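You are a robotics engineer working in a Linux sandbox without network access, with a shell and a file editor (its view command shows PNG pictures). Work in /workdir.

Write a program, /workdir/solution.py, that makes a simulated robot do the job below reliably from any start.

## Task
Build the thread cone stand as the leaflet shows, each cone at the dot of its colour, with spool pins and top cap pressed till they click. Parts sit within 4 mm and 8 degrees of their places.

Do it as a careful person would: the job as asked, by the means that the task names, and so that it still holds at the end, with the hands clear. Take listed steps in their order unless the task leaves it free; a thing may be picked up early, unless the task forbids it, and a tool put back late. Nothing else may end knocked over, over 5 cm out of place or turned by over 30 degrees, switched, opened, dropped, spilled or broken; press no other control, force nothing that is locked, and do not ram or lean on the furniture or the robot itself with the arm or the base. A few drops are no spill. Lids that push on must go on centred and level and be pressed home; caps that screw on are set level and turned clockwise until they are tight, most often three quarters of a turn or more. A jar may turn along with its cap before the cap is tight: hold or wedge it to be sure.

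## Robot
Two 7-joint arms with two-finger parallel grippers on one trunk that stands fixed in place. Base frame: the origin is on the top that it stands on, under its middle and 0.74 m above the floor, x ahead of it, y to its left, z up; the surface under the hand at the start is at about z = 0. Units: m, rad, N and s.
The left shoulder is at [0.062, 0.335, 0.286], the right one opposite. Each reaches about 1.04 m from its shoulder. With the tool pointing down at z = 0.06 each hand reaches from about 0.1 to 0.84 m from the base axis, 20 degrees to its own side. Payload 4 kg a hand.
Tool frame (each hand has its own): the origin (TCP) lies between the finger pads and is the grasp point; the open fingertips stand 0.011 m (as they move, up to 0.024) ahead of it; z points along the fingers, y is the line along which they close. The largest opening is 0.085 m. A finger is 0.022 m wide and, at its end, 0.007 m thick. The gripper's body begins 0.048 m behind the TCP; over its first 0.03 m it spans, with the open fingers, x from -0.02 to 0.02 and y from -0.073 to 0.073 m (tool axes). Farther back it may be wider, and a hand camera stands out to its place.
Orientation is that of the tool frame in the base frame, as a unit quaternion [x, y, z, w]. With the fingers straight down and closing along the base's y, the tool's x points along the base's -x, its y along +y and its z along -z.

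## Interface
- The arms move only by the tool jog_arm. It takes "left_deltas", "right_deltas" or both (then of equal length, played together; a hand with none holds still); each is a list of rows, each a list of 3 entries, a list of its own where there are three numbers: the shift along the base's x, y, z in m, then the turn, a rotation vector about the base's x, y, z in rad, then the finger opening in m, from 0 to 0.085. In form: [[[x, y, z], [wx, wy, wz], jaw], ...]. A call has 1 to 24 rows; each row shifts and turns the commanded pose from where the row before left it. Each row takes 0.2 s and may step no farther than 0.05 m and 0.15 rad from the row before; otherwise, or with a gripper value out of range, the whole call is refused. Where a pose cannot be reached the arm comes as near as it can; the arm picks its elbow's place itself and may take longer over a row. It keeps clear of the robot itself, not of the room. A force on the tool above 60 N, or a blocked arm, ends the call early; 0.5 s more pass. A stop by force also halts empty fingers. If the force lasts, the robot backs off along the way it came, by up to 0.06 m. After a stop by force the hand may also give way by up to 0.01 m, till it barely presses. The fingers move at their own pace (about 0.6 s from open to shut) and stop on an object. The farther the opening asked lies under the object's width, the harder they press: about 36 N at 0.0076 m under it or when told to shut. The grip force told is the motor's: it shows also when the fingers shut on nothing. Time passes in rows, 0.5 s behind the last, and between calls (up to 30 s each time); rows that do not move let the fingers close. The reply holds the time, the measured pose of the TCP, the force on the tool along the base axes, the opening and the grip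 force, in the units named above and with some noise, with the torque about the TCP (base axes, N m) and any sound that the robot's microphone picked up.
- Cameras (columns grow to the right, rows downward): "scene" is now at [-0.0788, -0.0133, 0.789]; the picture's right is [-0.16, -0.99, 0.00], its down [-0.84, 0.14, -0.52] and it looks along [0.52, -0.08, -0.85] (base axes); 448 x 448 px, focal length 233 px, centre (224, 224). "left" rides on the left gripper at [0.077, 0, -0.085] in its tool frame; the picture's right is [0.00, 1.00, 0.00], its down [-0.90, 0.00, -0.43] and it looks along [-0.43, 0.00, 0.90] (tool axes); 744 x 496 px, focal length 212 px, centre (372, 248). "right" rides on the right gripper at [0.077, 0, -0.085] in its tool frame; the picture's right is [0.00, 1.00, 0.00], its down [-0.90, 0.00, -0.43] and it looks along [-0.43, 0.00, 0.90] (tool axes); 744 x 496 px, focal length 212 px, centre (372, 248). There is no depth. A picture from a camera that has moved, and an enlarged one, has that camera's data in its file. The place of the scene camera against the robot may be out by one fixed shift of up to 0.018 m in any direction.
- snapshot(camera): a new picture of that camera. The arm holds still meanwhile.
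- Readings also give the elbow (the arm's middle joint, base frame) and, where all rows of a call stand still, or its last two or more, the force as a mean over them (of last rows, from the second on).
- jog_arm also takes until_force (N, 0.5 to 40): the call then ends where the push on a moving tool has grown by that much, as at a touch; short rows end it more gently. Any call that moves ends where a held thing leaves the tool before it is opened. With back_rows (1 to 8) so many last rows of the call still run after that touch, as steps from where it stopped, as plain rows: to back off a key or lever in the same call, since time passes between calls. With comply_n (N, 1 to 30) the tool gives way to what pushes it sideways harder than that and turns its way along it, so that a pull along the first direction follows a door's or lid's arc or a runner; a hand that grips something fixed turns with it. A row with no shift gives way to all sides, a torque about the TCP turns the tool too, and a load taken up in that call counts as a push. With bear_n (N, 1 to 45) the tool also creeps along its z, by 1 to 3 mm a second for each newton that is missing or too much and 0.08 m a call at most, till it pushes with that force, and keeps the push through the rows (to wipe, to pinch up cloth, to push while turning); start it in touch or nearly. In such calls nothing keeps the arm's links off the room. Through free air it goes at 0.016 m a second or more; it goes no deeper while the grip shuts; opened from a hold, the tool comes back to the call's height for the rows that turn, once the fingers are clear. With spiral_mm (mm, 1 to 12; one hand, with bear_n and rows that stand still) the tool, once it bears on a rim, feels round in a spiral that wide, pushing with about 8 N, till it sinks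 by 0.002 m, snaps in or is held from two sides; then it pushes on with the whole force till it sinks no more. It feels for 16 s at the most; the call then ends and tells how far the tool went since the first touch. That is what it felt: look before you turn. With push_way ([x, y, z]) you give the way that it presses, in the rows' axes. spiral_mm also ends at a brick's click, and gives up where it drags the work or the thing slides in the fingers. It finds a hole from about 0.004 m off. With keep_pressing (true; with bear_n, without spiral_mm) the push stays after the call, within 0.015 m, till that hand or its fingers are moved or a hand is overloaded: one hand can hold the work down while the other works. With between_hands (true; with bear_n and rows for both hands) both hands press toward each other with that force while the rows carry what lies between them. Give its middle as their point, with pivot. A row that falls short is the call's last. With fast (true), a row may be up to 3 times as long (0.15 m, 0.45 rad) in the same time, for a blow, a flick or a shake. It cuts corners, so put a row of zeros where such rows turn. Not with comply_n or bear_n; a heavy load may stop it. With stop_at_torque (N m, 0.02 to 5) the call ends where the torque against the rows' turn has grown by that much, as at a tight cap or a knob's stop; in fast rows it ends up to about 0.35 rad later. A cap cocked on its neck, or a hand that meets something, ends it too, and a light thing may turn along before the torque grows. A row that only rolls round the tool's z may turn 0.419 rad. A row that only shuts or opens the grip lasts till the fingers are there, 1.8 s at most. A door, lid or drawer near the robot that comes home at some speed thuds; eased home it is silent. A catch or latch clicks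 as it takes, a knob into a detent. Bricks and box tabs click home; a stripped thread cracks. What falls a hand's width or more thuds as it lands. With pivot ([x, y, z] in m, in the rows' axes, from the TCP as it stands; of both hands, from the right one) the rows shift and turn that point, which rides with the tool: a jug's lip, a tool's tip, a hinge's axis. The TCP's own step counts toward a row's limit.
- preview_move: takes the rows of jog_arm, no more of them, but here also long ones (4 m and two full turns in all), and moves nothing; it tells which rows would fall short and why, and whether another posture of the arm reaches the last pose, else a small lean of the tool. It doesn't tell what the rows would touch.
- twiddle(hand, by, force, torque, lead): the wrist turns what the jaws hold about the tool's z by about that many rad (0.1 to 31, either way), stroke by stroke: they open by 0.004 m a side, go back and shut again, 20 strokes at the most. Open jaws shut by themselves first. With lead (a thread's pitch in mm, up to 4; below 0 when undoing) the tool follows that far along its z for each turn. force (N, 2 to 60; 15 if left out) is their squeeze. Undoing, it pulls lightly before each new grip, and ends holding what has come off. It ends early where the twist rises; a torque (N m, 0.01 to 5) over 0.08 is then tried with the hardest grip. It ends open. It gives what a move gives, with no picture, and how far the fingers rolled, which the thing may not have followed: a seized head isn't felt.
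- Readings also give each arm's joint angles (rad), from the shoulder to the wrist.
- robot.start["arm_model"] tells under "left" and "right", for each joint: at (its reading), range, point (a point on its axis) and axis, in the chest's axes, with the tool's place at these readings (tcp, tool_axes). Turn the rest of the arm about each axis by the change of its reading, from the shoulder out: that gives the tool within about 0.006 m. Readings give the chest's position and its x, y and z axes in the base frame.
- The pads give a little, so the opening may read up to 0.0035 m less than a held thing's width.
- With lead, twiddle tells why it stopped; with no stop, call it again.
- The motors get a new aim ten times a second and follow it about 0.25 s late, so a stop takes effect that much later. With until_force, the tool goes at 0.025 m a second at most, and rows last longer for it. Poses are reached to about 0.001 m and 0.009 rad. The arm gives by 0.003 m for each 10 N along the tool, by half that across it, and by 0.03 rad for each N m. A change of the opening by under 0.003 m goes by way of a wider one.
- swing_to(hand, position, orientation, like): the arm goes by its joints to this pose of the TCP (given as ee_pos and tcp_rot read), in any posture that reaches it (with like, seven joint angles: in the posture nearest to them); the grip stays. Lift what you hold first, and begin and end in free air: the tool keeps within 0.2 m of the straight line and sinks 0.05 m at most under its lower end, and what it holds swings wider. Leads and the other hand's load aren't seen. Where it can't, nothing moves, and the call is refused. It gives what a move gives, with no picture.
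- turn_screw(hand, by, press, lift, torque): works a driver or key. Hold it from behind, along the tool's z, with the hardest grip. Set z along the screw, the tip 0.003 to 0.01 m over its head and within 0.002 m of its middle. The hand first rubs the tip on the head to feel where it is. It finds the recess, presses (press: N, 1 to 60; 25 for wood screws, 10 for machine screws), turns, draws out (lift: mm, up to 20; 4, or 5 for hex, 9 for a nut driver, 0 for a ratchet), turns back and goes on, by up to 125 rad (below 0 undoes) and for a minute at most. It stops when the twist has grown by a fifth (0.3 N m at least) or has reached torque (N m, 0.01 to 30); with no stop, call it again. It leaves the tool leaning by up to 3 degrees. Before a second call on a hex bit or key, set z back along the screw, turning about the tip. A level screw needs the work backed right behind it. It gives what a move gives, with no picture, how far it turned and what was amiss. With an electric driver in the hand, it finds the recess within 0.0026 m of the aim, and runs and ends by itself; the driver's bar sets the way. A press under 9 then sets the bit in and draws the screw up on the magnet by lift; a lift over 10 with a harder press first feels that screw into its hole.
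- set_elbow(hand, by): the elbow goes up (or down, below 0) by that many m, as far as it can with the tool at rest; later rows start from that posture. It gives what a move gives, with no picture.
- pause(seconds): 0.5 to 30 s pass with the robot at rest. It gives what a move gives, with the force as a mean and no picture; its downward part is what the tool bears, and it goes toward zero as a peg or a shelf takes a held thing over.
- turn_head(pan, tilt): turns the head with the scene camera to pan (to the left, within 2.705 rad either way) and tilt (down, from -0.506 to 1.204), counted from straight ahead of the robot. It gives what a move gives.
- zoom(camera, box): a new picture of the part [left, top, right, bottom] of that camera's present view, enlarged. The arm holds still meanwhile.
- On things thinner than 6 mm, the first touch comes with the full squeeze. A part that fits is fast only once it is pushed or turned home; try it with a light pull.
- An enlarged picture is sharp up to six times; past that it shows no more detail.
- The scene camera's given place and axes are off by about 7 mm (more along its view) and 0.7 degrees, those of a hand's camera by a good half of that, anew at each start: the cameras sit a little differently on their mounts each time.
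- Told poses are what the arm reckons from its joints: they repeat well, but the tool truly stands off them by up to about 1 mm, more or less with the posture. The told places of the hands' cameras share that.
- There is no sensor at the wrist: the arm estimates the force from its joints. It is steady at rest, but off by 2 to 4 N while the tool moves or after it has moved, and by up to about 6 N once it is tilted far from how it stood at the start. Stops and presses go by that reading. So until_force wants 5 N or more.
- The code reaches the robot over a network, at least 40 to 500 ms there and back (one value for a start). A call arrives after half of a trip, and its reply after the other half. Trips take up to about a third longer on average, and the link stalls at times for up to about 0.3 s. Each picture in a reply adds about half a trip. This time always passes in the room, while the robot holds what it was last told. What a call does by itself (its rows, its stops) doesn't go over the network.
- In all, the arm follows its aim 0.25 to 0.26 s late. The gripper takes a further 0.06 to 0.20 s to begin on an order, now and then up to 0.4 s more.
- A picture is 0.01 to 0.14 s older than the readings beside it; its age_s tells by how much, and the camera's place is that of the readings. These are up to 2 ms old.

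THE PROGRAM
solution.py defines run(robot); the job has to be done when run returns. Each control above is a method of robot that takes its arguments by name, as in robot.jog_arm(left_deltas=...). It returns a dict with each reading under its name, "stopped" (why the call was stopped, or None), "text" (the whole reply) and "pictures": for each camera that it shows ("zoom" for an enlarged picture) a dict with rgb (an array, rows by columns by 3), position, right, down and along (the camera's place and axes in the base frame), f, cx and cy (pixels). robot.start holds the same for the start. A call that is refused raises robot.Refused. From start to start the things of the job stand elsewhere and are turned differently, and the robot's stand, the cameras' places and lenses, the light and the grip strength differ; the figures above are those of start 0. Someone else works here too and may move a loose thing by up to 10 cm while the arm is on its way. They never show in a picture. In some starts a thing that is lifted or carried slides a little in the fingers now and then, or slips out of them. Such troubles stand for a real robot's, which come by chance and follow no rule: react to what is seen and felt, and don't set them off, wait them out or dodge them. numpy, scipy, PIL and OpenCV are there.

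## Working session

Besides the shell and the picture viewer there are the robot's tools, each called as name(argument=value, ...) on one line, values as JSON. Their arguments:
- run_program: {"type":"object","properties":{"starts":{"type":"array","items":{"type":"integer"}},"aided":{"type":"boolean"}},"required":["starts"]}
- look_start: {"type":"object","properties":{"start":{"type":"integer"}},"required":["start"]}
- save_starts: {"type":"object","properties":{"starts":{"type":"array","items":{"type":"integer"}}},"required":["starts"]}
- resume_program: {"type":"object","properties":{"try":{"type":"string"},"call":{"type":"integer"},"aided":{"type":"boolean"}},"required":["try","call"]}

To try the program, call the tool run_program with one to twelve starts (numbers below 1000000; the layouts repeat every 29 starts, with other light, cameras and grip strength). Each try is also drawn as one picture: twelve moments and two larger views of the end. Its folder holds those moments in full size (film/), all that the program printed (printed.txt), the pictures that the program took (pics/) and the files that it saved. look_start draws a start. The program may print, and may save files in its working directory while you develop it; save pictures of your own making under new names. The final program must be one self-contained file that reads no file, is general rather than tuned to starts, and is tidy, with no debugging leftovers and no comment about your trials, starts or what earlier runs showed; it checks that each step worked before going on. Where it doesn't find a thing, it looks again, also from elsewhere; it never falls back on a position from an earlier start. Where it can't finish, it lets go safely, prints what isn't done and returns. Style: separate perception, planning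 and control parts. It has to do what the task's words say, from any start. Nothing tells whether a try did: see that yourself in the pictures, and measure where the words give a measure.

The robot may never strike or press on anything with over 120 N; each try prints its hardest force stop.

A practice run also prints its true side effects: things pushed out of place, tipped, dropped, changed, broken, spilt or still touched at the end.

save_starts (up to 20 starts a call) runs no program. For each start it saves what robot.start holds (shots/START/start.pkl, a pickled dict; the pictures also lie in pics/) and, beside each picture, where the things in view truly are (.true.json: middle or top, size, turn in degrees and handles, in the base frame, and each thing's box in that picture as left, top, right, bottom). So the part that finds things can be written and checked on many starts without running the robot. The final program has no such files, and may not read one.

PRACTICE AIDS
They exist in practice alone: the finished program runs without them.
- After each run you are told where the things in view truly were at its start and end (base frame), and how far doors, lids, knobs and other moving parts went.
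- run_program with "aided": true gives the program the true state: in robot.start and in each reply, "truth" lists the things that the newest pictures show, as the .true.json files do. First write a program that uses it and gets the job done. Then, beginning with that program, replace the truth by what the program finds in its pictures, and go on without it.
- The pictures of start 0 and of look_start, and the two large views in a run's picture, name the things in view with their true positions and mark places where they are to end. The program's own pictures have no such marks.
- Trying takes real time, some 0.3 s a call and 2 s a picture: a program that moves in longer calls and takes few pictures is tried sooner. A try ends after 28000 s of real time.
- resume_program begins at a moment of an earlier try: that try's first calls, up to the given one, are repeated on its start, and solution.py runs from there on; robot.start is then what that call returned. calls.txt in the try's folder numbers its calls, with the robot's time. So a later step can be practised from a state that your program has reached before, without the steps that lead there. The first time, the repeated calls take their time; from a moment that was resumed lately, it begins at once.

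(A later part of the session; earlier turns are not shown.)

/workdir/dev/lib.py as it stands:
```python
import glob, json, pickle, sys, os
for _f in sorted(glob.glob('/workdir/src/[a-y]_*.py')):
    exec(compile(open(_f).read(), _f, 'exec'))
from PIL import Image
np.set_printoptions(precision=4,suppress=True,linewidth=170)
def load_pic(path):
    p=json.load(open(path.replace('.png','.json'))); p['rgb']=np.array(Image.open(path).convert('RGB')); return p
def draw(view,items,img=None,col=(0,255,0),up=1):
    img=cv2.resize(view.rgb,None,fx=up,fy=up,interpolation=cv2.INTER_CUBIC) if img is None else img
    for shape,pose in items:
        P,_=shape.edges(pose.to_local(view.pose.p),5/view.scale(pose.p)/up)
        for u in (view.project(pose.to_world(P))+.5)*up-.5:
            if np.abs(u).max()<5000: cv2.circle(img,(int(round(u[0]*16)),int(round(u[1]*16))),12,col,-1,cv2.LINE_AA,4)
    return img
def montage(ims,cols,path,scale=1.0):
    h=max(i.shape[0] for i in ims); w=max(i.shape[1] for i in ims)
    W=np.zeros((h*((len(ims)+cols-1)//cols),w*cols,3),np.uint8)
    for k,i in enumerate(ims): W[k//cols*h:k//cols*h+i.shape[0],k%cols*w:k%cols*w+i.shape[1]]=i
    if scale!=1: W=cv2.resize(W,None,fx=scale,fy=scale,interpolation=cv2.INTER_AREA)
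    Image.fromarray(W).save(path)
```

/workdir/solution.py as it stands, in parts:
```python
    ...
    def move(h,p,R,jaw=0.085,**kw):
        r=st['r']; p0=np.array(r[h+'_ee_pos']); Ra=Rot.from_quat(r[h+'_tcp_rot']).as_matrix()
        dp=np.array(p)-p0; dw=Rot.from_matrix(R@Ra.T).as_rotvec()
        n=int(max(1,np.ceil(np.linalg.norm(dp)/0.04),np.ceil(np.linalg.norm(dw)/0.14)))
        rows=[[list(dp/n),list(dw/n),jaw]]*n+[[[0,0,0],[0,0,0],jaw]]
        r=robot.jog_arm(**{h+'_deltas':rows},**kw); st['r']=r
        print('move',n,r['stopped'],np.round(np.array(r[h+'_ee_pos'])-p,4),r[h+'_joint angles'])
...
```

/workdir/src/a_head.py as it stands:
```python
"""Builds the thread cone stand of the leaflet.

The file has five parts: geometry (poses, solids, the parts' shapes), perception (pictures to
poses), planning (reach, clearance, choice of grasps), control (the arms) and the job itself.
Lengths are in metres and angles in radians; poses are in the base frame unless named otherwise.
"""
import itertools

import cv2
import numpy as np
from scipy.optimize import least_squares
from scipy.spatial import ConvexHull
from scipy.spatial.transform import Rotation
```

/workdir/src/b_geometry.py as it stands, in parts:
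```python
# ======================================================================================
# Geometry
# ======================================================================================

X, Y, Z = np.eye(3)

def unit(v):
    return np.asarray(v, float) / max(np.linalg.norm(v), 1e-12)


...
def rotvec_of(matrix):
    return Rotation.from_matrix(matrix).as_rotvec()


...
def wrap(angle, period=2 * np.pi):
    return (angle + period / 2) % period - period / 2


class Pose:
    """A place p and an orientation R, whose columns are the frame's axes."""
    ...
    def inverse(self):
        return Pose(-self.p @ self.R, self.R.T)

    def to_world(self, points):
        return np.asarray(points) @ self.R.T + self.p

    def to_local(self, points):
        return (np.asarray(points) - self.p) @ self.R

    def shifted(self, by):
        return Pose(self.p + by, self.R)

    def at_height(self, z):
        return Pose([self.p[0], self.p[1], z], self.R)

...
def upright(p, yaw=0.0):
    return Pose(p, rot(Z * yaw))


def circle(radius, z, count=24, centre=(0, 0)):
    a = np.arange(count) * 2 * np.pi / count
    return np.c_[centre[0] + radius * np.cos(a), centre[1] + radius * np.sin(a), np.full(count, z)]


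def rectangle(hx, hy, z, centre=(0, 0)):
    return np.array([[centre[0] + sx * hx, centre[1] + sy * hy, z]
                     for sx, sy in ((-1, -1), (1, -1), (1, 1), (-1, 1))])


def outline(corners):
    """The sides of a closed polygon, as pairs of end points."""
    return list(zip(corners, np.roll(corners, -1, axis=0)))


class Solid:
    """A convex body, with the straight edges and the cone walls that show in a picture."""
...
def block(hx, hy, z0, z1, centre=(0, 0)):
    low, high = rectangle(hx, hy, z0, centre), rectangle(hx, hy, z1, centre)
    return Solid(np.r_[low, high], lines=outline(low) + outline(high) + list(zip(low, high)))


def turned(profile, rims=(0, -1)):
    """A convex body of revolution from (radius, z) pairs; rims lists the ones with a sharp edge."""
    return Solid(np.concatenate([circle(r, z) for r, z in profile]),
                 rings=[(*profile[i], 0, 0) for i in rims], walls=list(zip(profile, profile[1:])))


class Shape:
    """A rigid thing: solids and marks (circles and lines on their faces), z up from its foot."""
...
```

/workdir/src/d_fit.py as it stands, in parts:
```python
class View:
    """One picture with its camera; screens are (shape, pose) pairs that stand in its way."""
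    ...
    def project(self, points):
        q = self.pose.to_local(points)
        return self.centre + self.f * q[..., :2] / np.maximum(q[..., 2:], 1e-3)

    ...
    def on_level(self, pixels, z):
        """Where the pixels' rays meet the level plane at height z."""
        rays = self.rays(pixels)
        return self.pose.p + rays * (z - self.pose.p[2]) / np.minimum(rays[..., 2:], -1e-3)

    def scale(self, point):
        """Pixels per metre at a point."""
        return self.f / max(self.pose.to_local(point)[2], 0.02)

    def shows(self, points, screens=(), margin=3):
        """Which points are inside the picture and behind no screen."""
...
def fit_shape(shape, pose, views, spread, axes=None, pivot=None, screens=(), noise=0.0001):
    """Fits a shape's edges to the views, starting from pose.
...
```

View /workdir/m1.png

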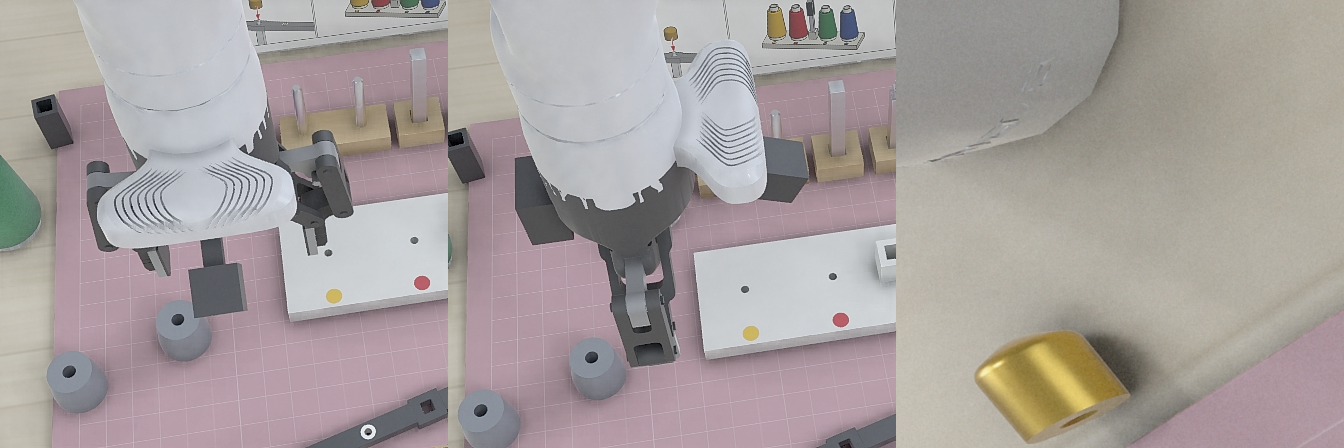

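```bash
cd /workdir; cat > src/c_shapes.py <<'EOF'
MAT_TOP = 0.006
COLOURS = ("yellow", "red", "green", "blue")

# The base plate: its origin is under the mast socket, x runs along the row of holes and y points
# away from the coloured dots.
PLATE_TOP = 0.016
SOCKET_TOP = 0.042
HOLES_X = (-0.118, -0.048, 0.048, 0.118)
DOTS_Y = -0.039
PLATE = Shape([block(0.156, 0.044, 0, PLATE_TOP, (0, -0.003)), block(0.012, 0.012, PLATE_TOP - 0.001, SOCKET_TOP)],
              rings=[(r, PLATE_TOP, x, y) for x in HOLES_X for r, y in ((0.0034, 0), (0.0066, DOTS_Y))],
              lines=outline(rectangle(0.0064, 0.0064, SOCKET_TOP)))

PIN = Shape([turned([(0.0045, 0.012), (0.0045, 0.071), (0.003, 0.075)], rims=(0, 2)),
             turned([(0.003, 0.0), (0.003, 0.013)], rims=(0,))])
HOLDER = Shape([turned([(0.020, 0), (0.016, 0.034)])], rings=[(0.0048, 0.034, 0, 0), (0.0048, 0, 0, 0)])
CONE = Shape([turned([(0.0275, 0.008), (0.0295, 0.013), (0.0215, 0.094), (0.0195, 0.098)]),
              turned([(0.025, 0), (0.0128, 0.112)])], rings=[(0.010, 0.112, 0, 0)])
LOWER_MAST = Shape([block(0.006, 0.006, 0, 0.105)])
JOINER = Shape([block(0.01, 0.01, 0, 0.048)],
               lines=outline(rectangle(0.006, 0.006, 0.048)) + outline(rectangle(0.006, 0.006, 0)))
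UPPER_MAST = Shape([block(0.006, 0.006, 0, 0.085), block(0.0042, 0.0042, 0.084, 0.094),
                    turned([(0.003, 0.093), (0.003, 0.101), (0.002, 0.103)], rims=(2,))])
BAR = Shape([block(0.012, 0.011, 0, 0.01), block(0.132, 0.008, 0.0005, 0.0095)],
            rings=[(0.0055, z, x, 0) for x in HOLES_X for z in (0, 0.01)],
            lines=outline(rectangle(0.0047, 0.0047, 0.01)))
CAP = Shape([turned([(0.01, 0), (0.01, 0.013), (0.008, 0.016)], rims=(0,))], rings=[(0.0032, 0, 0, 0)])


def prism(half_x, profile):
    return Solid([(x, y, z) for x in (-half_x, half_x) for y, z in profile])


def fingertip_reach(opening):
    """How far the fingertips stand ahead of the TCP."""
    return np.sqrt(0.057 ** 2 - (opening / 2 - 0.006) ** 2) - 0.0328


@functools.lru_cache(maxsize=None)
def hand_shape(millimetres):
    """The gripper with its wrist and camera in the tool frame; the first two solids are the pads."""
    gap, tip = millimetres / 2000, fingertip_reach(millimetres / 1000)
    pad = [(gap, tip), (gap + 0.0075, tip), (gap + 0.014, tip - 0.0375), (gap, tip - 0.0375)]
    links = [(gap, tip - 0.037), (gap + 0.014, tip - 0.035), (gap + 0.03, tip - 0.046),
             (0.072, -0.052), (0.073, -0.08), (0, -0.08), (0, -0.048)]
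    solids = [prism(half, [(side * y, z) for y, z in profile])
              for half, profile in ((0.011, pad), (0.02, links)) for side in (-1, 1)]
    solids.append(Solid(np.r_[circle(0.04, -0.078, 12), circle(0.05, -0.13, 12), circle(0.05, -0.3, 12)]))
    solids += [block(0.027, 0.024, -0.125, -0.07, (side * 0.08, 0)) for side in (-1, 1)]
    solids.append(block(0.025, 0.05, -0.18, -0.125, (0.055, 0)))
    return Shape(solids)


def hand_screen(opening, tool):
    """What a hand hides from its own camera."""
    return Shape(hand_shape(round(opening * 1000)).solids[:5]), tool


EOF
sed -i 's/^import itertools/import functools\nimport itertools/' src/a_head.py
cat > dev/cols.py <<'EOF'
from lib import *
import matplotlib
EOF
python3 -c "import matplotlib" ; python3 -c "import sklearn"; cat > dev/cols.py <<'EOF'
from lib import *
def truth(s):
    T={}
    for c in ('scene','left','right'):
        for t in json.load(open(f'/workdir/shots/{s}/pics/000_{c}.true.json'))['things']: T[(t['name'],tuple(t['centre']))]=t
    return list(T.values())
def mat_colour(rgb):
    a=cv2.blur(rgb,(3,3)).astype(np.float32)+4; r,g,b=a[...,0],a[...,1],a[...,2]
    m=(r>1.15*g)&(b>0.98*g)&(r<1.8*g)&(b<1.35*g)&(r>50)
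    return np.median(a[m],axis=0),m.sum()
if __name__=='__main__':
  S={}
  for s in range(20):
    d=pickle.load(open(f'/workdir/shots/{s}/start.pkl','rb')); T=truth(s); line=f'{s} '
    for c in ('scene','left','right'):
        v=View(d['pictures'][c]); mc,n=mat_colour(v.rgb); line+=f' {mc.astype(int)}'
        if c=='scene': continue
        R=Rotation.from_quat(d[c+'_tcp_rot']).as_matrix(); tool=Pose(d[c+'_ee_pos'],R)
        if s<3: print((tool.inverse()@v.told).p,(tool.inverse()@v.told).axis)
        v.screens=[hand_screen(0.085,tool)]
        for t in T:
            if t['name'] in('spool pin','lower mast','upper mast'): continue
            P=np.array([t['centre']])
            if not v.shows(P,margin=10)[0]: continue
            u=v.project(P)[0].round().astype(int); rr=max(1,int(v.scale(P[0])*min(t['size'][:2])*0.3))
            px=v.rgb[u[1]-rr:u[1]+rr+1,u[0]-rr:u[0]+rr+1].reshape(-1,3)+4.0
            S.setdefault(t['name'],[]).append(np.log(np.median(px,axis=0)/mc))
    print(line)
  for k,a in S.items():
    a=np.array(a); f=np.c_[a.mean(1),a[:,0]-a[:,1],a[:,2]-a[:,1]]
    print(k,len(a),'L,rg,bg',*[np.percentile(f[:,i],[3,25,50,75,97]).round(2) for i in range(3)])
  d=pickle.load(open(f'/workdir/shots/1/start.pkl','rb')); ims=[]
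  v=View(d['pictures']['right']); tool=Pose(d['right_ee_pos'],Rotation.from_quat(d['right_tcp_rot']).as_matrix())
  mc,_=mat_colour(v.rgb)
  for n,(x,y) in dict(table=(200,100),table2=(270,260),floor=(60,100),plate=(450,140),cap=(364,45),cap2=(364,38),rack=(445,198),leaf=(470,275),wall=(500,470),grip=(370,450),pad=(283,310),dotY=(602,95),dotR=(555,95),dotG=(490,96),dotB=(443,96)).items():
    a=np.log((v.rgb[y-1:y+2,x-1:x+2].reshape(-1,3).mean(0)+4)/mc); print(n,np.round([a.mean(),a[0]-a[1],a[2]-a[1]],2),end='; ')
  sc=hand_screen(0.085,tool); yy,xx=np.mgrid[0:496:4,0:744:4]; px=np.c_[xx.ravel(),yy.ravel()]
  hid=~v.shows(v.on_level(px,0),[sc],-5); im=v.rgb.copy(); im[px[hid,1],px[hid,0]]=(0,255,0); ims.append(im[230:,100:644])
  p=load_pic('/workdir/runs/004_start0/pics/026_left.png'); v=View(p); tool=v.told@Pose([0.077,0,-0.0843],np.array([[0,1,0],[-.9026,0,-.4305],[-.4305,0,.9026]]).T).inverse()
  hid=~v.shows(v.on_level(px,0),[hand_screen(0,tool)],-5); im=v.rgb.copy(); im[px[hid,1],px[hid,0]]=(0,255,0); ims.append(im[230:,100:644])
  montage(ims,2,'/workdir/m1.png')
EOF
cd dev; python3 cols.py
```

```text
[ 0.0769  0.0002 -0.0843] [-0.4312 -0.0005  0.9022]
[ 0.076  -0.0004 -0.0847] [-0.4309  0.0005  0.9024]
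0  [125  99 109] [133 104 113] [112  88  96]
[ 0.0769  0.0004 -0.0844] [-0.4296 -0.0005  0.903 ]
[ 0.0769 -0.0011 -0.0846] [-0.4291 -0.0012  0.9033]
1  [138 107 111] [159 126 131] [178 137 142]
[ 0.0764 -0.0001 -0.0843] [-0.4284  0.0018  0.9036]
[ 0.0779 -0.0002 -0.0846] [-0.4294 -0.0001  0.9031]
2  [158 119 121] [142 110 116] [163 122 123]
3  [147 114 118] [144 114 122] [166 128 133]
4  [131 102 110] [139 106 112] [137 103 109]
5  [143 106 104] [161 126 126] [175 135 135]
6  [146 113 118] [150 126 137] [177 135 138]
7  [119  93  97] [118  89  92] [152 118 120]
8  [168 126 124] [135 105 107] [201 153 150]
9  [178 137 142] [199 155 162] [167 129 132]
10  [153 115 117] [185 132 132] [163 122 126]
11  [154 108 107] [150 119 120] [171 133 137]
12  [159 122 127] [146 111 116] [138 103 106]
13  [120  90  93] [144 110 116] [146 112 115]
14  [151 119 123] [173 138 143] [167 139 146]
15  [156 117 121] [155 120 128] [149 115 122]
16  [145 115 125] [141 105 112] [116  90  98]
17  [163 130 137] [158 124 130] [134 109 117]
18  [138 111 117] [140 113 121] [133 106 114]
19  [161 127 131] [170 130 135] [129  99 105]
yellow thread cone 33 L,rg,bg [-0.56 -0.43 -0.33 -0.18 -0.04] [-0.09 -0.06 -0.03 -0.01  0.01] [-1.07 -1.03 -1.01 -0.84 -0.73]
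red thread cone 20 L,rg,bg [-0.9  -0.76 -0.66 -0.58 -0.33] [0.44 0.58 0.64 0.73 0.78] [-0.03 -0.01  0.01  0.02  0.04]
green thread cone 26 L,rg,bg [-0.85 -0.73 -0.69 -0.63 -0.46] [-0.92 -0.89 -0.87 -0.75 -0.68] [-0.48 -0.47 -0.44 -0.4  -0.35]
blue thread cone 39 L,rg,bg [-0.86 -0.71 -0.64 -0.57 -0.31] [-0.55 -0.51 -0.48 -0.44 -0.39] [0.32 0.4  0.46 0.48 0.51]
mast joiner 22 L,rg,bg [-1.7  -1.27 -1.14 -0.99 -0.71] [-0.32 -0.23 -0.16 -0.13 -0.1 ] [-0.13 -0.06 -0.02 -0.01  0.05]
cone holder 94 L,rg,bg [-0.71 -0.47 -0.25 -0.16 -0.04] [-0.33 -0.3  -0.28 -0.25 -0.21] [-0.07 -0.01  0.    0.02  0.03]
thread guide bar 22 L,rg,bg [-1.27 -0.85 -0.76 -0.67 -0.59] [-0.31 -0.28 -0.26 -0.25 -0.16] [-0.06 -0.04 -0.02  0.    0.01]
cone stand leaflet 2 L,rg,bg [0.27 0.34 0.42 0.5  0.57] [-0.23 -0.21 -0.19 -0.18 -0.16] [-0.13 -0.12 -0.1  -0.08 -0.06]
table [ 0.22 -0.16 -0.19]; table2 [ 0.06 -0.17 -0.2 ]; floor [-0.47  0.13 -0.69]; plate [ 0.38 -0.24 -0.07]; cap [-0.   -0.05 -1.01]; cap2 [-0.08 -0.05 -0.98]; rack [-0.05 -0.09 -0.36]; leaf [ 0.28 -0.23 -0.08]; wall [-1.03 -0.22 -0.05]; grip [-1.15 -0.2  -0.08]; pad [-1.05 -0.22 -0.07]; dotY [-0.03 -0.04 -0.95]; dotR [-0.4   0.74  0.02]; dotG [-0.45 -0.88 -0.46]; dotB [-0.43 -0.5   0.51]; Traceback (most recent call last):
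  File "<string>", line 1, in <module>
    import matplotlib
ModuleNotFoundError: No module named 'matplotlib'
Traceback (most recent call last):
  File "<string>", line 1, in <module>
    import sklearn
ModuleNotFoundError: No module named 'sklearn'
```

View /workdir/m1.png

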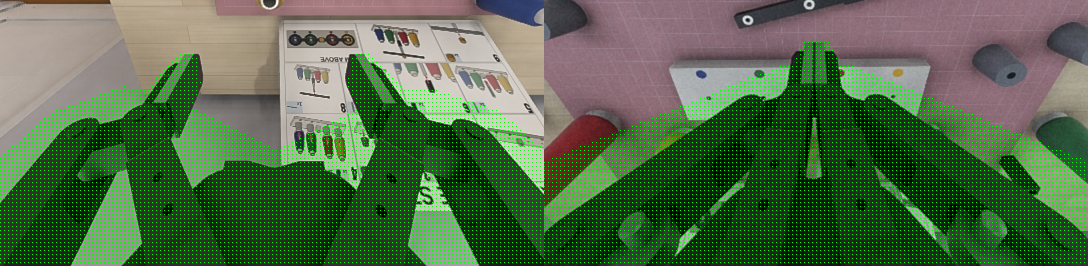

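```bash
cd /workdir; python3 - <<'EOF'
s=open('src/d_fit.py').read()
if not s.startswith('# ='):
    s='''# ======================================================================================
# Perception
# ======================================================================================

'''+s
open('src/d_fit.py','w').write(s)
s=open('src/c_shapes.py').read()
s=s.replace("(gap + 0.014, tip - 0.035), (gap + 0.03, tip - 0.046),","(gap + 0.016, tip - 0.034), (gap + 0.03, tip - 0.041),")
open('src/c_shapes.py','w').write(s)
EOF
cat > src/e_colour.py <<'EOF'
def mat_colour(rgb):
    """The pink mat's colour in a picture, or None where too little of it shows."""
    colour = cv2.blur(rgb, (3, 3))[::2, ::2].astype(np.float32) + 4
    red, green, blue = np.log(colour).transpose(2, 0, 1)
    magenta = red + blue - 2 * green
    pink = (magenta > 0.2) & (magenta < 0.52) & (red - blue > 0) & (red - blue < 0.47) & (colour[..., 0] > 55)
    pink = cv2.erode(pink.astype(np.uint8), np.ones((3, 3), np.uint8)) > 0
    if pink.mean() < 0.01:
        return None
    colour = colour[pink]
    light = colour.sum(axis=1)
    return np.median(colour[light >= np.percentile(light, 40)], axis=0)


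def colour_masks(view, reference):
    """Sorts the pixels by material; colours count relative to the mat's, which cancels the cast."""
    tone = np.log((cv2.GaussianBlur(view.rgb.astype(np.float32), (0, 0), 0.8) + 4) / reference)
    light, red, blue = tone.mean(axis=2), tone[..., 0] - tone[..., 1], tone[..., 2] - tone[..., 1]
    neutral = (red > -0.42) & (red < -0.11) & (np.abs(blue) < 0.13)
    return {
        "mat": (np.abs(red) < 0.13) & (np.abs(blue) < 0.11) & (light > -0.7),
        "yellow": (blue < -0.58) & (np.abs(red + 0.03) < 0.14),
        "red": (red > 0.3) & (blue > -0.22),
        "green": (red < -0.48) & (blue < -0.2),
        "blue": (red < -0.25) & (blue > 0.2),
        "brass": (blue < -0.42) & (np.abs(red + 0.03) < 0.2) & (light > -1.1),
        "wood": (blue < -0.24) & (blue > -0.6) & (np.abs(red + 0.06) < 0.11),
        "grey": neutral & (blue - red > 0.12) & (light > -0.85) & (light < 0.12),
        "black": (light < -0.5) & (red > -0.5) & (red < 0) & (np.abs(blue) < 0.2),
        "white": neutral & (light > 0.05),
    }


def blobs(mask, least=4):
    """The connected patches of a mask, as (centre, area, box as left, top, width, height)."""
    count, _, stats, centres = cv2.connectedComponentsWithStats(mask.astype(np.uint8))
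    return [(centres[i], stats[i, 4], stats[i, :4]) for i in range(1, count) if stats[i, 4] >= least]


def seen_area(view, pixel, area, z):
    """The level area at height z that so many pixels cover."""
    middle, right, below = view.on_level(pixel + np.array([[0, 0], [1, 0], [0, 1]]), z)
    return area * abs(np.cross(right - middle, below - middle)[2])


def find_plate(view):
    """The plate's pose and the colours of its dots in the order of HOLES_X, or None."""
    top = MAT_TOP + PLATE_TOP
    dots = [[view.on_level(centre, top) for centre, area, _ in blobs(view.masks[colour])
             if 0.3 < seen_area(view, centre, area, top) / (np.pi * 0.0066 ** 2) < 2.2][:12] for colour in COLOURS]
    best = None
    for row in map(np.array, itertools.product(*dots)):
        middle = row.mean(axis=0)
        along = unit(row[np.linalg.norm(row - middle, axis=1).argmax()] - middle)
        order = np.argsort((row - middle) @ along)
        if np.abs(row[order] - middle - np.outer(HOLES_X, along)).max() > 0.008:
            continue
        for sign in (1, -1):
            pose = upright(middle - PLATE_TOP * Z, np.arctan2(sign * along[1], sign * along[0]))
            pose = pose.shifted(-DOTS_Y * pose.R[:, 1])
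            fit = fit_shape(PLATE, pose, [view], [0.003, 0.003, 0.003, 0, 0, 0.01])
            if fit.support > 0.35 and (best is None or fit.support > best[0].support):
                best = fit, [COLOURS[i] for i in order[::sign]]
    return best and (best[0].pose.at_height(MAT_TOP), best[1])


def calibrate(views, plate):
    """A hand camera's true place on its mount and the plate's pose, from views of the plate."""
    marks = np.array([(x, y, PLATE_TOP) for x in HOLES_X for y in (0, DOTS_Y)])
    seen = []
    for view in views:
        fit = fit_shape(PLATE, plate, [view], [0.005, 0.005, 0.005, 0.005, 0.005, 0.02])
        fit = fit_shape(PLATE, fit.pose, [view], [0.001, 0.001, 0.001, 0.01, 0.01, 0.005])
        if fit.support > 0.4 and fit.shown > 0.5:
            seen.append((view, view.project(fit.pose.to_world(marks))))
    if len(seen) < 2:
        return None

    def poses(x):
        return Pose(x[:3], rot(x[3:6])), upright(plate.p + [x[6], x[7], 0], plate.yaw + x[8])

    def misfit(x):
        mount, base = poses(x)
        slack = x[9:].reshape(-1, 6)
        errors = [x[:3] / 0.004, x[3:6] / 0.008, (slack / ([0.0003] * 3 + [0.0008] * 3)).ravel()]
        for (view, pixels), give in zip(seen, slack):
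            q = (view.told @ mount @ Pose(give[:3], rot(give[3:]))).to_local(base.to_world(marks))
            errors.append((view.centre + view.f * q[:, :2] / q[:, 2:] - pixels).ravel() / 0.2)
        return np.concatenate(errors)

    return poses(least_squares(misfit, np.zeros(9 + 6 * len(seen)), x_scale=0.001).x)


EOF
cat > src/h_chain.py <<'EOF'
# ======================================================================================
# Planning
# ======================================================================================

DOWN = np.diag([-1.0, 1.0, -1.0])
CAMERA_PLACE = np.array([0.077, 0, -0.0843])
CAMERA = Pose(CAMERA_PLACE, rot(-0.4452 * Y) @ rot(np.pi / 2 * Z))


def tool_turn(yaw, pitch=0.0):
    """Fingers down, closing along y turned by yaw; a pitch above 0 lowers the camera's side."""
    return rot(Z * yaw) @ rot(-Y * pitch) @ DOWN


class Chain:
    """An arm's kinematics, for many postures at once."""

    def __init__(self, model, chest):
        self.rest = np.array(model["at"])
        self.limits = np.array(model["range"])
        self.points = chest.to_world(model["point"])
        self.axes = np.array(model["axis"]) @ chest.R.T
        self.axes /= np.linalg.norm(self.axes, axis=1, keepdims=True)
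        self.tool = chest @ Pose(model["tcp"], Rotation.from_matrix(np.array(model["tool_axes"]).T).as_matrix())
        self.shoulder = self.points[1]
        self.wrist_length = np.linalg.norm(self.points[5] - self.tool.p)

    def forward(self, q):
        """For rows of joint angles: the tool's places and turns, the joints' points and axes."""
        R, p = np.tile(np.eye(3), (len(q), 1, 1)), np.zeros((len(q), 3))
        points, axes = [], []
        for point, axis, angle in zip(self.points, self.axes, (q - self.rest).T):
            points.append(p + R @ point)
            axes.append(R @ axis)
            R = R @ rot(np.outer(angle, axis))
            p = points[-1] - R @ point
        return p + R @ self.tool.p, R @ self.tool.R, np.stack(points, 1), np.stack(axes, 1)

    def solve(self, poses):
        """Elbow-up joint angles for the poses, whether they are reached, and the joints' points.

        The last joint comes back within half a turn of 0 and is not held against its limit.
        """
        p, R = np.array([pose.p for pose in poses]), np.array([pose.R for pose in poses])
        wrist = p - self.wrist_length * R[:, :, 2] - self.shoulder
        span = np.linalg.norm(wrist, axis=1)
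        upper, fore = np.linalg.norm(self.points[[3, 5]] - self.points[[1, 3]], axis=1)
        bend = np.arccos(np.clip((span ** 2 - upper ** 2 - fore ** 2) / (2 * upper * fore), -1, 0.98))
        lean = np.arccos(wrist[:, 2] / span) - np.arctan2(fore * np.sin(bend), upper + fore * np.cos(bend))
        q = np.zeros((len(p), 7))
        q[:, 0] = np.arctan2(wrist[:, 1], wrist[:, 0]) * self.axes[0, 2]
        q[:, 1], q[:, 3] = lean, bend
        _, _, _, axes = self.forward(q)
        forearm = axes[:, 4] * np.sign(self.axes[4] @ (self.points[5] - self.points[3]))
        q[:, 5] = np.arccos(np.clip((forearm * R[:, :, 2]).sum(axis=1), -1, 1))
        q[:, 4] = signed_angle(axes[:, 5], np.cross(forearm, R[:, :, 2]), axes[:, 4])
        _, turn, _, axes = self.forward(q)
        q[:, 6] = signed_angle(turn[:, :, 0], R[:, :, 0], axes[:, 6])
        free = [0, 1, 3, 4, 5, 6]
        for _ in range(5):
            place, turn, points, axes = self.forward(q)
            error = np.c_[p - place, 0.3 * rotvec_of(R @ turn.transpose(0, 2, 1))]
            gain = np.concatenate([np.cross(axes, place[:, None] - points), 0.3 * axes], axis=2)[:, free]
            step = np.linalg.solve(gain @ gain.transpose(0, 2, 1) + 1e-5 * np.eye(6), gain @ error[..., None])
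            q[:, free] += step[..., 0].clip(-0.3, 0.3)
        q[:, 6] = wrap(q[:, 6])
        inside = (q[:, :6] > self.limits[:6, 0] + 0.06) & (q[:, :6] < self.limits[:6, 1] - 0.06)
        reached = (np.abs(error).max(axis=1) < 0.002) & inside.all(axis=1)
        return q, reached & (q[:, 3] > 0.3) & (q[:, 5] > 0.22) & (np.abs(q[:, 4]) < 2.2), points


def signed_angle(a, b, about):
    """Row by row, the angle from a to b about the given axes."""
    return np.arctan2((np.cross(a, b) * about).sum(axis=1), (a * b).sum(axis=1))


EOF
cat > dev/t1.py <<'EOF'
from lib import *
import time
d=pickle.load(open('/workdir/shots/0/start.pkl','rb'))
print(CAMERA.R.T)
for h in('left','right'):
    ch=Chain(d['arm_model'][h],Pose(d['chest position'],np.array(d['chest axes']).T))
    ps=[Pose(p,tool_turn(y,t)) for p,y,t in [([0.33,-0.12,0.2],0,0),([0.33,-0.12,0.2],1.57,0),([0.33,-0.12,0.2],3.14,0),([0.33,-0.12,0.12],0,0.7),([0.95,0.11,0.03],3.14,-0.8),([0.74,0.03,0.1],0,0),([0.74,0.03,0.1],0,0.3),([0.13,-0.33,0.03],0,0),([0.07,-0.07,0.03],0,0)]]
    q,ok,pts=ch.solve(ps); print(np.c_[q,ok].round(2))
t=time.time(); ch.solve(ps*100); print(time.time()-t)
for s in range(0,20):
    d=pickle.load(open(f'/workdir/shots/{s}/start.pkl','rb')); out=[]
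    for c in('left','right'):
        v=View(d['pictures'][c],screens=[hand_screen(0.085,Pose(d[c+'_ee_pos'],DOWN))]); v.masks=colour_masks(v,mat_colour(v.rgb)); r=find_plate(v)
        out.append(r and f"{r[0].p[:2]} {r[0].yaw:.3f} {''.join(x[0] for x in r[1])}")
    print(s,out)
EOF
cd dev; python3 t1.py
```

```text
[[ 0.      1.      0.    ]
 [-0.9025  0.     -0.4306]
 [-0.4306  0.      0.9025]]
[[ 1.03  0.6   0.    1.38 -0.    1.16  2.11  1.  ]
 [ 1.03  0.6   0.    1.38 -0.    1.16  0.54  1.  ]
 [ 1.03  0.6   0.    1.38 -0.    1.16 -1.03  1.  ]
 [ 1.41  0.69  0.    1.81  1.04  0.83  0.92  1.  ]
 [ 0.32  1.38  0.    0.59  0.53  0.46 -0.7   1.  ]
 [ 0.41  1.57  0.   -0.1  -0.    1.92  2.73  0.  ]
 [ 0.47  1.04  0.    0.86  0.16  0.98  2.6   1.  ]
 [ 1.46  1.12  0.    0.88 -0.    1.14  1.68  1.  ]
 [ 1.54  0.66  0.    2.01 -0.    0.47  1.6   1.  ]]
[[ 0.66  0.21  0.    2.    0.    0.93  2.48  1.  ]
 [ 0.66  0.21  0.    1.99  0.    0.93 -2.23  1.  ]
 [ 0.66  0.21  0.    2.    0.    0.93 -0.66  1.  ]
 [ 1.24  0.43  0.    2.56  1.72  0.66  0.22  0.  ]
 [ 0.58  1.84  0.   -0.1   0.3   1.09 -0.58  0.  ]
 [ 0.48  1.63  0.   -0.1  -0.    1.92  2.66  0.  ]
 [ 0.55  1.14  0.    0.64  0.17  1.11  2.54  1.  ]
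 [-0.01  0.98  0.    3.19 -3.14  1.03  0.01  0.  ]
 [ 1.53  0.52  0.    2.46 -0.    0.16  1.61  0.  ]]
0.02229142189025879
0 [None, '[ 0.333  -0.1231] -1.571 yrgb']
1 ['[0.3252 0.0838] -1.586 yrgb', '[0.3307 0.0815] -1.567 yrgb']
2 [None, None]
3 ['[0.3241 0.0287] -1.571 yrgb', None]
4 ['[0.3262 0.0755] -1.570 yrgb', '[0.3261 0.0825] -1.568 yrgb']
5 ['[ 0.3311 -0.0237] -1.566 yrgb', '[ 0.3301 -0.0202] -1.565 yrgb']
6 ['[0.3345 0.0282] -1.570 yrgb', '[0.3311 0.0293] -1.574 yrgb']
7 ['[0.3251 0.0282] -1.578 yrgb', '[0.3328 0.0322] -1.574 yrgb']
8 ['[ 0.3338 -0.1154] -1.571 yrgb', '[ 0.3292 -0.1124] -1.578 yrgb']
9 ['[ 0.3281 -0.0169] -1.573 yrgb', '[ 0.3255 -0.0165] -1.568 yrgb']
10 ['[ 0.3318 -0.0203] -1.571 yrgb', '[ 0.3313 -0.0185] -1.575 yrgb']
11 [None, '[ 0.3301 -0.0205] -1.565 yrgb']
12 [None, '[ 0.5661 -0.0226] -0.006 yrgb']
13 ['[0.3294 0.0778] -1.575 yrgb', '[0.3318 0.0784] -1.576 yrgb']
14 ['[ 0.3296 -0.0218] -1.566 yrgb', '[ 0.3285 -0.0235] -1.587 yrgb']
15 [None, None]
16 [None, '[ 0.5742 -0.0164] -0.001 yrgb']
17 [None, None]
18 ['[ 0.333  -0.0141] -1.565 yrgb', None]
19 [None, None]
```

```bash
cd /workdir; cat > src/m_control.py <<'EOF'
# ======================================================================================
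# Control
# ======================================================================================

OPEN = 0.085


class Trouble(Exception):
    """A step did not go as planned; the text says how."""


def between(a, b, count, spin=0.0):
    """count poses from just after a to b; spin is the part of the turn that goes round the vertical."""
    rest = rotvec_of(rot(-Z * spin) @ b.R @ a.R.T)
    return [Pose(a.p + t * (b.p - a.p), rot(Z * spin * t) @ rot(rest * t) @ a.R)
            for t in np.arange(1, count + 1) / count]


def straight(a, b, step=0.035, spin=0.0):
    """The poses, one for each row, of a straight move."""
    turn = abs(spin) + np.linalg.norm(rotvec_of(rot(-Z * spin) @ b.R @ a.R.T))
    return between(a, b, int(np.ceil(max(np.linalg.norm(b.p - a.p) / step, turn / 0.14, 1e-6))), spin)


class Arm:
    """One arm; aim is the commanded pose of its tool."""

    def __init__(self, robot, side):
        self.robot, self.side = robot, side
        start = robot.start
        self.chain = Chain(start["arm_model"][side], Pose(start["chest position"], np.array(start["chest axes"]).T))
        self.heard = ""
        self.read(start)
        self.aim, self.opening = self.pose, OPEN

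    def read(self, reply):
        side = self.side
        self.pose = Pose(reply[side + "_ee_pos"], Rotation.from_quat(reply[side + "_tcp_rot"]).as_matrix())
        self.force = np.array(reply.get(side + "_mean force", reply[side + "_ft_force"]))
        self.width = reply[side + "_gripper_width"]
        self.squeeze = reply[side + "_gripper_force"]
        self.joints = np.array(reply[side + "_joint angles"])
        self.heard += reply["text"]
        return reply["stopped"]

    def rows(self, poses, start):
        return [[(b.p - a.p).tolist(), rotvec_of(b.R @ a.R.T).tolist(), self.opening]
                for a, b in zip([start] + poses, poses)]

    def jog(self, poses, **how):
        """Runs through the poses; returns why the arm stopped early, or None."""
        calls = -(-len(poses) // 24)
        for part in np.array_split(np.arange(len(poses)), calls):
            chunk = [poses[i] for i in part]
            stopped = self.read(self.robot.jog_arm(**{self.side + "_deltas": self.rows(chunk, self.aim)}, **how))
            self.aim = chunk[-1]
            if stopped or "bear_n" in how or "comply_n" in how:
                self.aim = Pose(self.pose.p, self.aim.R if not stopped or "until_force" in how else self.pose.R)
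            if stopped:
                return stopped
        return None

    def follow(self, poses):
        """A move through free air, eased at both ends."""
        eased = between(self.aim, poses[0], 2) + poses[1:]
        eased = eased[:-1] + between(([self.aim] + eased)[-2], eased[-1], 2) + eased[-1:]
        stopped = self.jog(eased)
        if stopped or np.linalg.norm(self.pose.p - self.aim.p) > 0.006:
            self.aim = self.pose
            raise Trouble(f"the {self.side} arm did not get through: {stopped or 'it fell short'}")

    def go(self, pose, step=0.035):
        self.follow(straight(self.aim, pose, step))

    def feel(self, pose, force, step=0.004):
        """Goes toward the pose until the push has grown by force; returns whether it touched."""
        return self.jog(straight(self.aim, pose, step), until_force=force) is not None

    def grip(self, opening):
        self.opening = float(np.clip(opening, 0, OPEN))
        self.jog([self.aim] * 2)


class Eyes:
    """Takes pictures and keeps what is known of each camera."""

    def __init__(self, robot, arms):
        self.robot, self.arms = robot, arms
        self.mounts = {}
        self.lenses = {name: View(picture) for name, picture in robot.start["pictures"].items()}
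        self.mat = {name: mat_colour(view.rgb) for name, view in self.lenses.items()}

    def take(self, camera, points=None, least=0.0):
        """A view from the camera, enlarged to the points where there are some."""
        if points is None:
            picture = self.robot.snapshot(camera=camera)["pictures"][camera]
            if camera == "scene":
                self.lenses[camera] = View(picture)
        else:
            picture = self.robot.zoom(camera=camera, box=self.box(camera, points))["pictures"]["zoom"]
        view = View(picture, self.mounts.get(camera))
        view.tool = view.told @ CAMERA.inverse() if camera in self.arms else None
        if view.tool:
            view.screens.append(hand_screen(self.arms[camera].width, view.tool))
        colour = mat_colour(view.rgb)
        if points is None and colour is not None or self.mat[camera] is None:
            self.mat[camera] = colour
        view.masks = colour_masks(view, self.mat[camera])
        return view

    def box(self, camera, points):
        lens = self.lenses[camera]
        if camera in self.arms:
            lens.pose = self.arms[camera].pose @ CAMERA @ self.mounts.get(camera, Pose())
        pixels = lens.project(points)
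        low, high = pixels.min(axis=0), pixels.max(axis=0)
        half = lens.size / 2 * np.clip(((high - low) / lens.size).max(), 1 / 6, 1)
        middle = np.clip((low + high) / 2, half, lens.size - half)
        return np.r_[middle - half, middle + half].tolist()


def looking_at(point, turn, distance, bias=0.2):
    """The tool's pose from which its camera sees the point, bias toward the fingers from the tool's z."""
    return Pose(point - turn @ (CAMERA_PLACE + distance * np.array([-np.sin(bias), 0, np.cos(bias)])), turn)


def around(shape, pose, margin):
    corners = pose.to_world(shape.corners)
    return np.concatenate([corners + margin * d for d in (X, -X, Y, -Y)])


EOF
cat > dev/build.sh <<'EOF'
#!/bin/bash
# usage: build.sh [extra files...]
cd /workdir; cat src/[a-y]_*.py "$@" > solution.py; python3 -c "import ast;ast.parse(open('solution.py').read())"
EOF
chmod +x dev/build.sh
cat > dev/exp_base.py <<'EOF'
import pickle
np.set_printoptions(precision=4,suppress=True,linewidth=170)
LOG=[]
def extra(a):
    keys=('time_s','left_','right_','chest','head','left joints','right joints')
    t=[l for l in a.heard.replace('time_s','\ntime_s').split('\n') if l and not l.startswith(keys)]; a.heard=''
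    return t
def say(tag,a): print(tag,a.pose.p,'F',a.force,'w',a.width,a.squeeze,extra(a))
def setup(robot):
    arms={s:Arm(robot,s) for s in('left','right')}; eyes=Eyes(robot,arms); return arms,eyes
def shot(eyes,cam,tag,pts=None):
    v=eyes.take(cam,pts); LOG.append((tag,dict(position=v.told.p,right=v.told.R[:,0],down=v.told.R[:,1],along=v.told.R[:,2],f=v.f,cx=v.centre[0]+.5,cy=v.centre[1]+.5,rgb=v.rgb),eyes.mounts.get(cam) and (eyes.mounts[cam].p,eyes.mounts[cam].R))); pickle.dump(LOG,open('log.pkl','wb')); return v
def goto(a,pose,spin=None):
    if spin is None: spin=wrap(pose.yaw-a.aim.yaw)
    a.follow(straight(a.aim,pose,0.04,spin))
EOF
cat > dev/exp1.py <<'EOF'
def run(robot):
    robot.start['arm_model']=robot.start['arm_model']
    arms,eyes=setup(robot); L,R=arms['left'],arms['right']
    goto(R,Pose([0.45,-0.5,0.35],DOWN))
    c=np.array([0.33,-0.12,0.022]); views=[]
    for yaw in (0,np.pi/2,np.pi):
        goto(L,looking_at(c,tool_turn(yaw),0.33,0.3)); views.append(shot(eyes,'left','cal',around(PLATE,upright(c,-1.57),0.03)))
    plate,cols=find_plate(views[0]); eyes.mounts['left'],plate=calibrate(views,plate)
    print(eyes.mounts['left'].p,rotvec_of(eyes.mounts['left'].R),plate.p,plate.yaw)
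    pickle.dump((eyes.mounts['left'].p,eyes.mounts['left'].R,plate.p,plate.yaw),open('/workdir/dev/cal0.pkl','wb'))
    goto(R,looking_at(np.array([0.33,-0.12,0.06]),tool_turn(1.1,0.85),0.36,0.3))
    T=tool_turn(np.pi/2)
    for k,(y,hx) in enumerate(((-0.245,0.118),(-0.195,0.048),(0.005,-0.118),(-0.045,-0.048))):
        pin=upright([0.451,y,0.013]); L.opening=0.04
        goto(L,Pose([0.451,y,0.18],T)); v=shot(eyes,'left','pin',around(PIN,pin,0.01))
        f=fit_shape(PIN,pin,[v],[0.002,0.002,0.0005,0,0,0]); print('pin',f.pose.p,f.support,f.shown)
        L.go(Pose([0.451,y,0.09],T)); L.grip(0); say('grip',L)
        inhand=L.aim.inverse()@pin
        L.go(Pose([0.451,y,0.2],T)); say('lift',L)
        hole=plate.to_world([hx,0,PLATE_TOP])
        goto(L,Pose([*hole[:2],0.2],T)); L.go(Pose(hole+[0,0,0.077+0.012],T))
        v=shot(eyes,'left','held',around(PIN,L.aim@inhand,0.015))
        if k==0: shot(eyes,'right','side',around(PIN,L.aim@inhand,0.02))
        off=[[0,0,0],[0.001,0,0],[0,0.002,0],[0.003,0,0]][k]
        L.go(Pose(hole+off+[0,0,0.077+0.003],T)); say('hover',L)
        t=L.feel(Pose(hole+off+[0,0,0.077-0.014],T),6,0.001); say(f'feel {t}',L)
        if k>=2:
            s=L.jog([L.aim]*3,bear_n=20,spiral_mm=5); say(f'spiral {s}',L)
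        else:
            t=L.feel(L.aim.shifted([0,0,-0.02]),25,0.001); say(f'press {t}',L)
        L.jog([L.aim]*3); say('rest',L)
        shot(eyes,'right','side',around(PIN,L.aim@inhand,0.02))
        L.grip(0.03); L.go(L.aim.at_height(0.18)); say('up',L)
    shot(eyes,'left','end')
EOF
dev/build.sh dev/exp_base.py dev/exp1.py
```

```text
(no output)
```

run_program(starts=[0])

```text
start 0: the program crashed; ended at 112 s after 57 calls; force stops 0; side effects: none; picture: runs/007_start0/film.png
truly, at the start (base frame, m): cone holder middle [0.255, 0.198, 0.023], turned -165.0 degrees; yellow thread cone middle [0.435, -0.304, 0.062], turned 163.0 degrees; cone holder middle [0.284, 0.117, 0.023], turned 88.0 degrees; red thread cone middle [0.396, -0.418, 0.062], turned -90.0 degrees; cone holder middle [0.378, -0.53, 0.017], turned -156.0 degrees; green thread cone middle [0.414, 0.259, 0.056], turned -50.0 degrees; cone holder middle [0.218, -0.38, 0.023], turned -178.0 degrees; blue thread cone middle [0.43, 0.066, 0.062], turned -82.0 degrees; lower mast middle [0.451, -0.095, 0.059], turned -90.0 degrees; mast joiner middle [0.493, 0.217, 0.03], turned -80.0 degrees; upper mast middle [0.451, -0.145, 0.058], turned -90.0 degrees; thread guide bar middle [0.194, -0.06, 0.011], turned -75.0 degrees; spool pin middle [0.451, 0.005, 0.051], turned -90.0 degrees; spool pin middle [0.451, -0.045, 0.051], turned -90.0 degrees; spool pin middle [0.451, -0.195, 0.051], turned -90.0 degrees; spool pin middle [0.451, -0.245, 0.051], turned -90.0 degrees
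truly, at the end (base frame, m): cone holder middle [0.255, 0.198, 0.023], turned -165.0 degrees; yellow thread cone middle [0.435, -0.304, 0.062], turned 163.0 degrees; cone holder middle [0.284, 0.117, 0.023], turned 88.0 degrees; red thread cone middle [0.396, -0.418, 0.062], turned -90.0 degrees; green thread cone middle [0.414, 0.259, 0.056], turned -50.0 degrees; cone holder middle [0.218, -0.38, 0.023], turned -178.0 degrees; blue thread cone middle [0.43, 0.066, 0.062], turned -82.0 degrees; lower mast middle [0.451, -0.095, 0.059], turned -90.0 degrees; mast joiner middle [0.493, 0.217, 0.03], turned -80.0 degrees; upper mast middle [0.451, -0.145, 0.058], turned -90.0 degrees; thread guide bar middle [0.194, -0.06, 0.011], turned -75.0 degrees; spool pin middle [0.325, 0.003, 0.062], turned -72.0 degrees; spool pin middle [0.451, -0.045, 0.051], turned -90.0 degrees; spool pin middle [0.331, -0.169, 0.049], turned -90.0 degrees; spool pin middle [0.331, -0.238, 0.049], turned -89.0 degrees; top cap middle [0.147, -0.37, 0.011], turned -91.0 degrees
ow lies on the row's line, as far along as the tool got"]
press False [ 0.3312 -0.2407  0.0863] F [-2.9  2.1 17.8] w 0.009 35.8 ['heard: snap']
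rest [ 0.3312 -0.2407  0.0863] F [-3.05  2.12 17.57] w 0.009 35.8 []
up [ 0.3309 -0.2378  0.1797] F [-0.3  0.1 -1.5] w 0.0304 0.0 []
pin [ 0.4509 -0.1947  0.0129] 0.6009756628849366 1.0
grip [ 0.4506 -0.1943  0.0892] F [-0.38 -0.55  1.18] w 0.009 35.7 []
lift [ 0.4504 -0.1949  0.1994] F [-1.2  0.2  0. ] w 0.009 36.0 []
hover [ 0.3311 -0.1669  0.1015] F [-1.1  0.9  0.6] w 0.009 35.8 []
feel True [ 0.3308 -0.1673  0.0942] F [-2.8  0.  -1.2] w 0.009 36.2 ["stopped in row 10 (left hand): the force on the tool changed by as much as was asked; the commanded pose now lies on the row's line, as far along as the tool got"]
press False [ 0.3312 -0.1704  0.0861] F [-3.5  3.1 18.5] w 0.009 36.2 ['heard: snap']
rest [ 0.3312 -0.1705  0.086 ] F [-3.34  3.06 18.47] w 0.009 35.9 []
up [ 0.3307 -0.1672  0.1805] F [-0.5  0.2 -1.2] w 0.0304 0.0 []
pin [0.4508 0.0049 0.013 ] 0.6847442489998414 1.0
grip [0.4516 0.0051 0.0905] F [-0.27  0.84  1.56] w 0.009 36.2 []
lift [0.4512 0.0052 0.2005] F [-1.6 -0.7  0.1] w 0.009 36.0 []
hover [0.3295 0.0004 0.1024] F [-1.   1.4  0.8] w 0.009 35.2 []
feel True [0.3294 0.0003 0.1015] F [-1.4  1.   0.9] w 0.009 36.2 ["stopped in row 6 (left hand): the force on the tool changed by as much as was asked; the commanded pose now lies on the row's line, as far along as the tool got"]
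spiral None [0.3236 0.0032 0.099 ] F [-0.75  0.71  7.73] w 0.009 35.8 ['the left tool went since the first touch: [-0.0059, 0.0029, -0.0023]']
rest [0.3235 0.0033 0.099 ] F [ 2.3  -2.19  9.33] w 0.009 35.3 []
up [0.3216 0.0055 0.1752] F [-1.   0.7 -0.8] w 0.0304 0.1 []
pin [ 0.4507 -0.045   0.0129] 0.5985694481692565 1.0
Traceback (most recent call last):
  File "solution.py", line 735, in run
    L.go(Pose([0.451,y,0.09],T)); L.grip(0); say('grip',L)
    ~~~~^^^^^^^^^^^^^^^^^^^^^^^^
  File "solution.py", line 645, in go
    self.follow(straight(self.aim, pose, step))
    ~~~~~~~~~~~^^^^^^^^^^^^^^^^^^^^^^^^^^^^^^^^
  File "solution.py", line 642, in follow
    raise Trouble(f"the {self.side} arm did not get through: {stopped or 'it fell short'}")
<run_path>.Trouble: the left arm did not get through: it fell short
```

```bash
cd /workdir; head -8 runs/007_start0/printed.txt | cut -c1-200; tail -4 runs/007_start0/calls.txt; cat > dev/show.py <<'EOF'
from lib import *
run=sys.argv[1]; idx=[int(a) for a in sys.argv[2].split(',')] if len(sys.argv)>2 else None
cols=int(sys.argv[3]) if len(sys.argv)>3 else 3; sc=float(sys.argv[4]) if len(sys.argv)>4 else 0.6
L=pickle.load(open(glob.glob(f'/workdir/runs/{run}*/log.pkl')[0],'rb'))
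print([(i,l[0]) for i,l in enumerate(L)])
if idx: montage([L[i][1]['rgb'] for i in idx],cols,'/workdir/m1.png',sc)
EOF
cd dev; python3 show.py 007 3,4,5,6,11,12
```

```text
[ 0.0008  0.0002 -0.0005] [ 0.0034  0.0005 -0.    ] [ 0.33   -0.1195  0.006 ] -1.5655777757389937
pin [ 0.4507 -0.2451  0.0128] 0.6406017224596381 1.0
grip [ 0.4516 -0.2447  0.0898] F [-0.69  0.78 -0.38] w 0.009 35.7 []
lift [ 0.4515 -0.245   0.1999] F [-1.6  0.9 -1. ] w 0.009 35.7 []
hover [ 0.3312 -0.2372  0.1021] F [-0.7  1.   0.9] w 0.009 36.0 []
feel True [ 0.3313 -0.2379  0.0938] F [-2.9  2.1  1.9] w 0.009 36.0 ["stopped in row 13 (left hand): the force on the tool changed by as much as was asked; the commanded pose now lies on the row's lin
press False [ 0.3312 -0.2407  0.0863] F [-2.9  2.1 17.8] w 0.009 35.8 ['heard: snap']
rest [ 0.3312 -0.2407  0.0863] F [-3.05  2.12 17.57] w 0.009 35.8 []
54 108.3 s jog_arm
55 110.3 s jog_arm
56 110.3 s zoom
57 112.2 s jog_arm
[(0, 'cal'), (1, 'cal'), (2, 'cal'), (3, 'pin'), (4, 'held'), (5, 'side'), (6, 'side'), (7, 'pin'), (8, 'held'), (9, 'side'), (10, 'pin'), (11, 'held'), (12, 'side'), (13, 'pin')]
```

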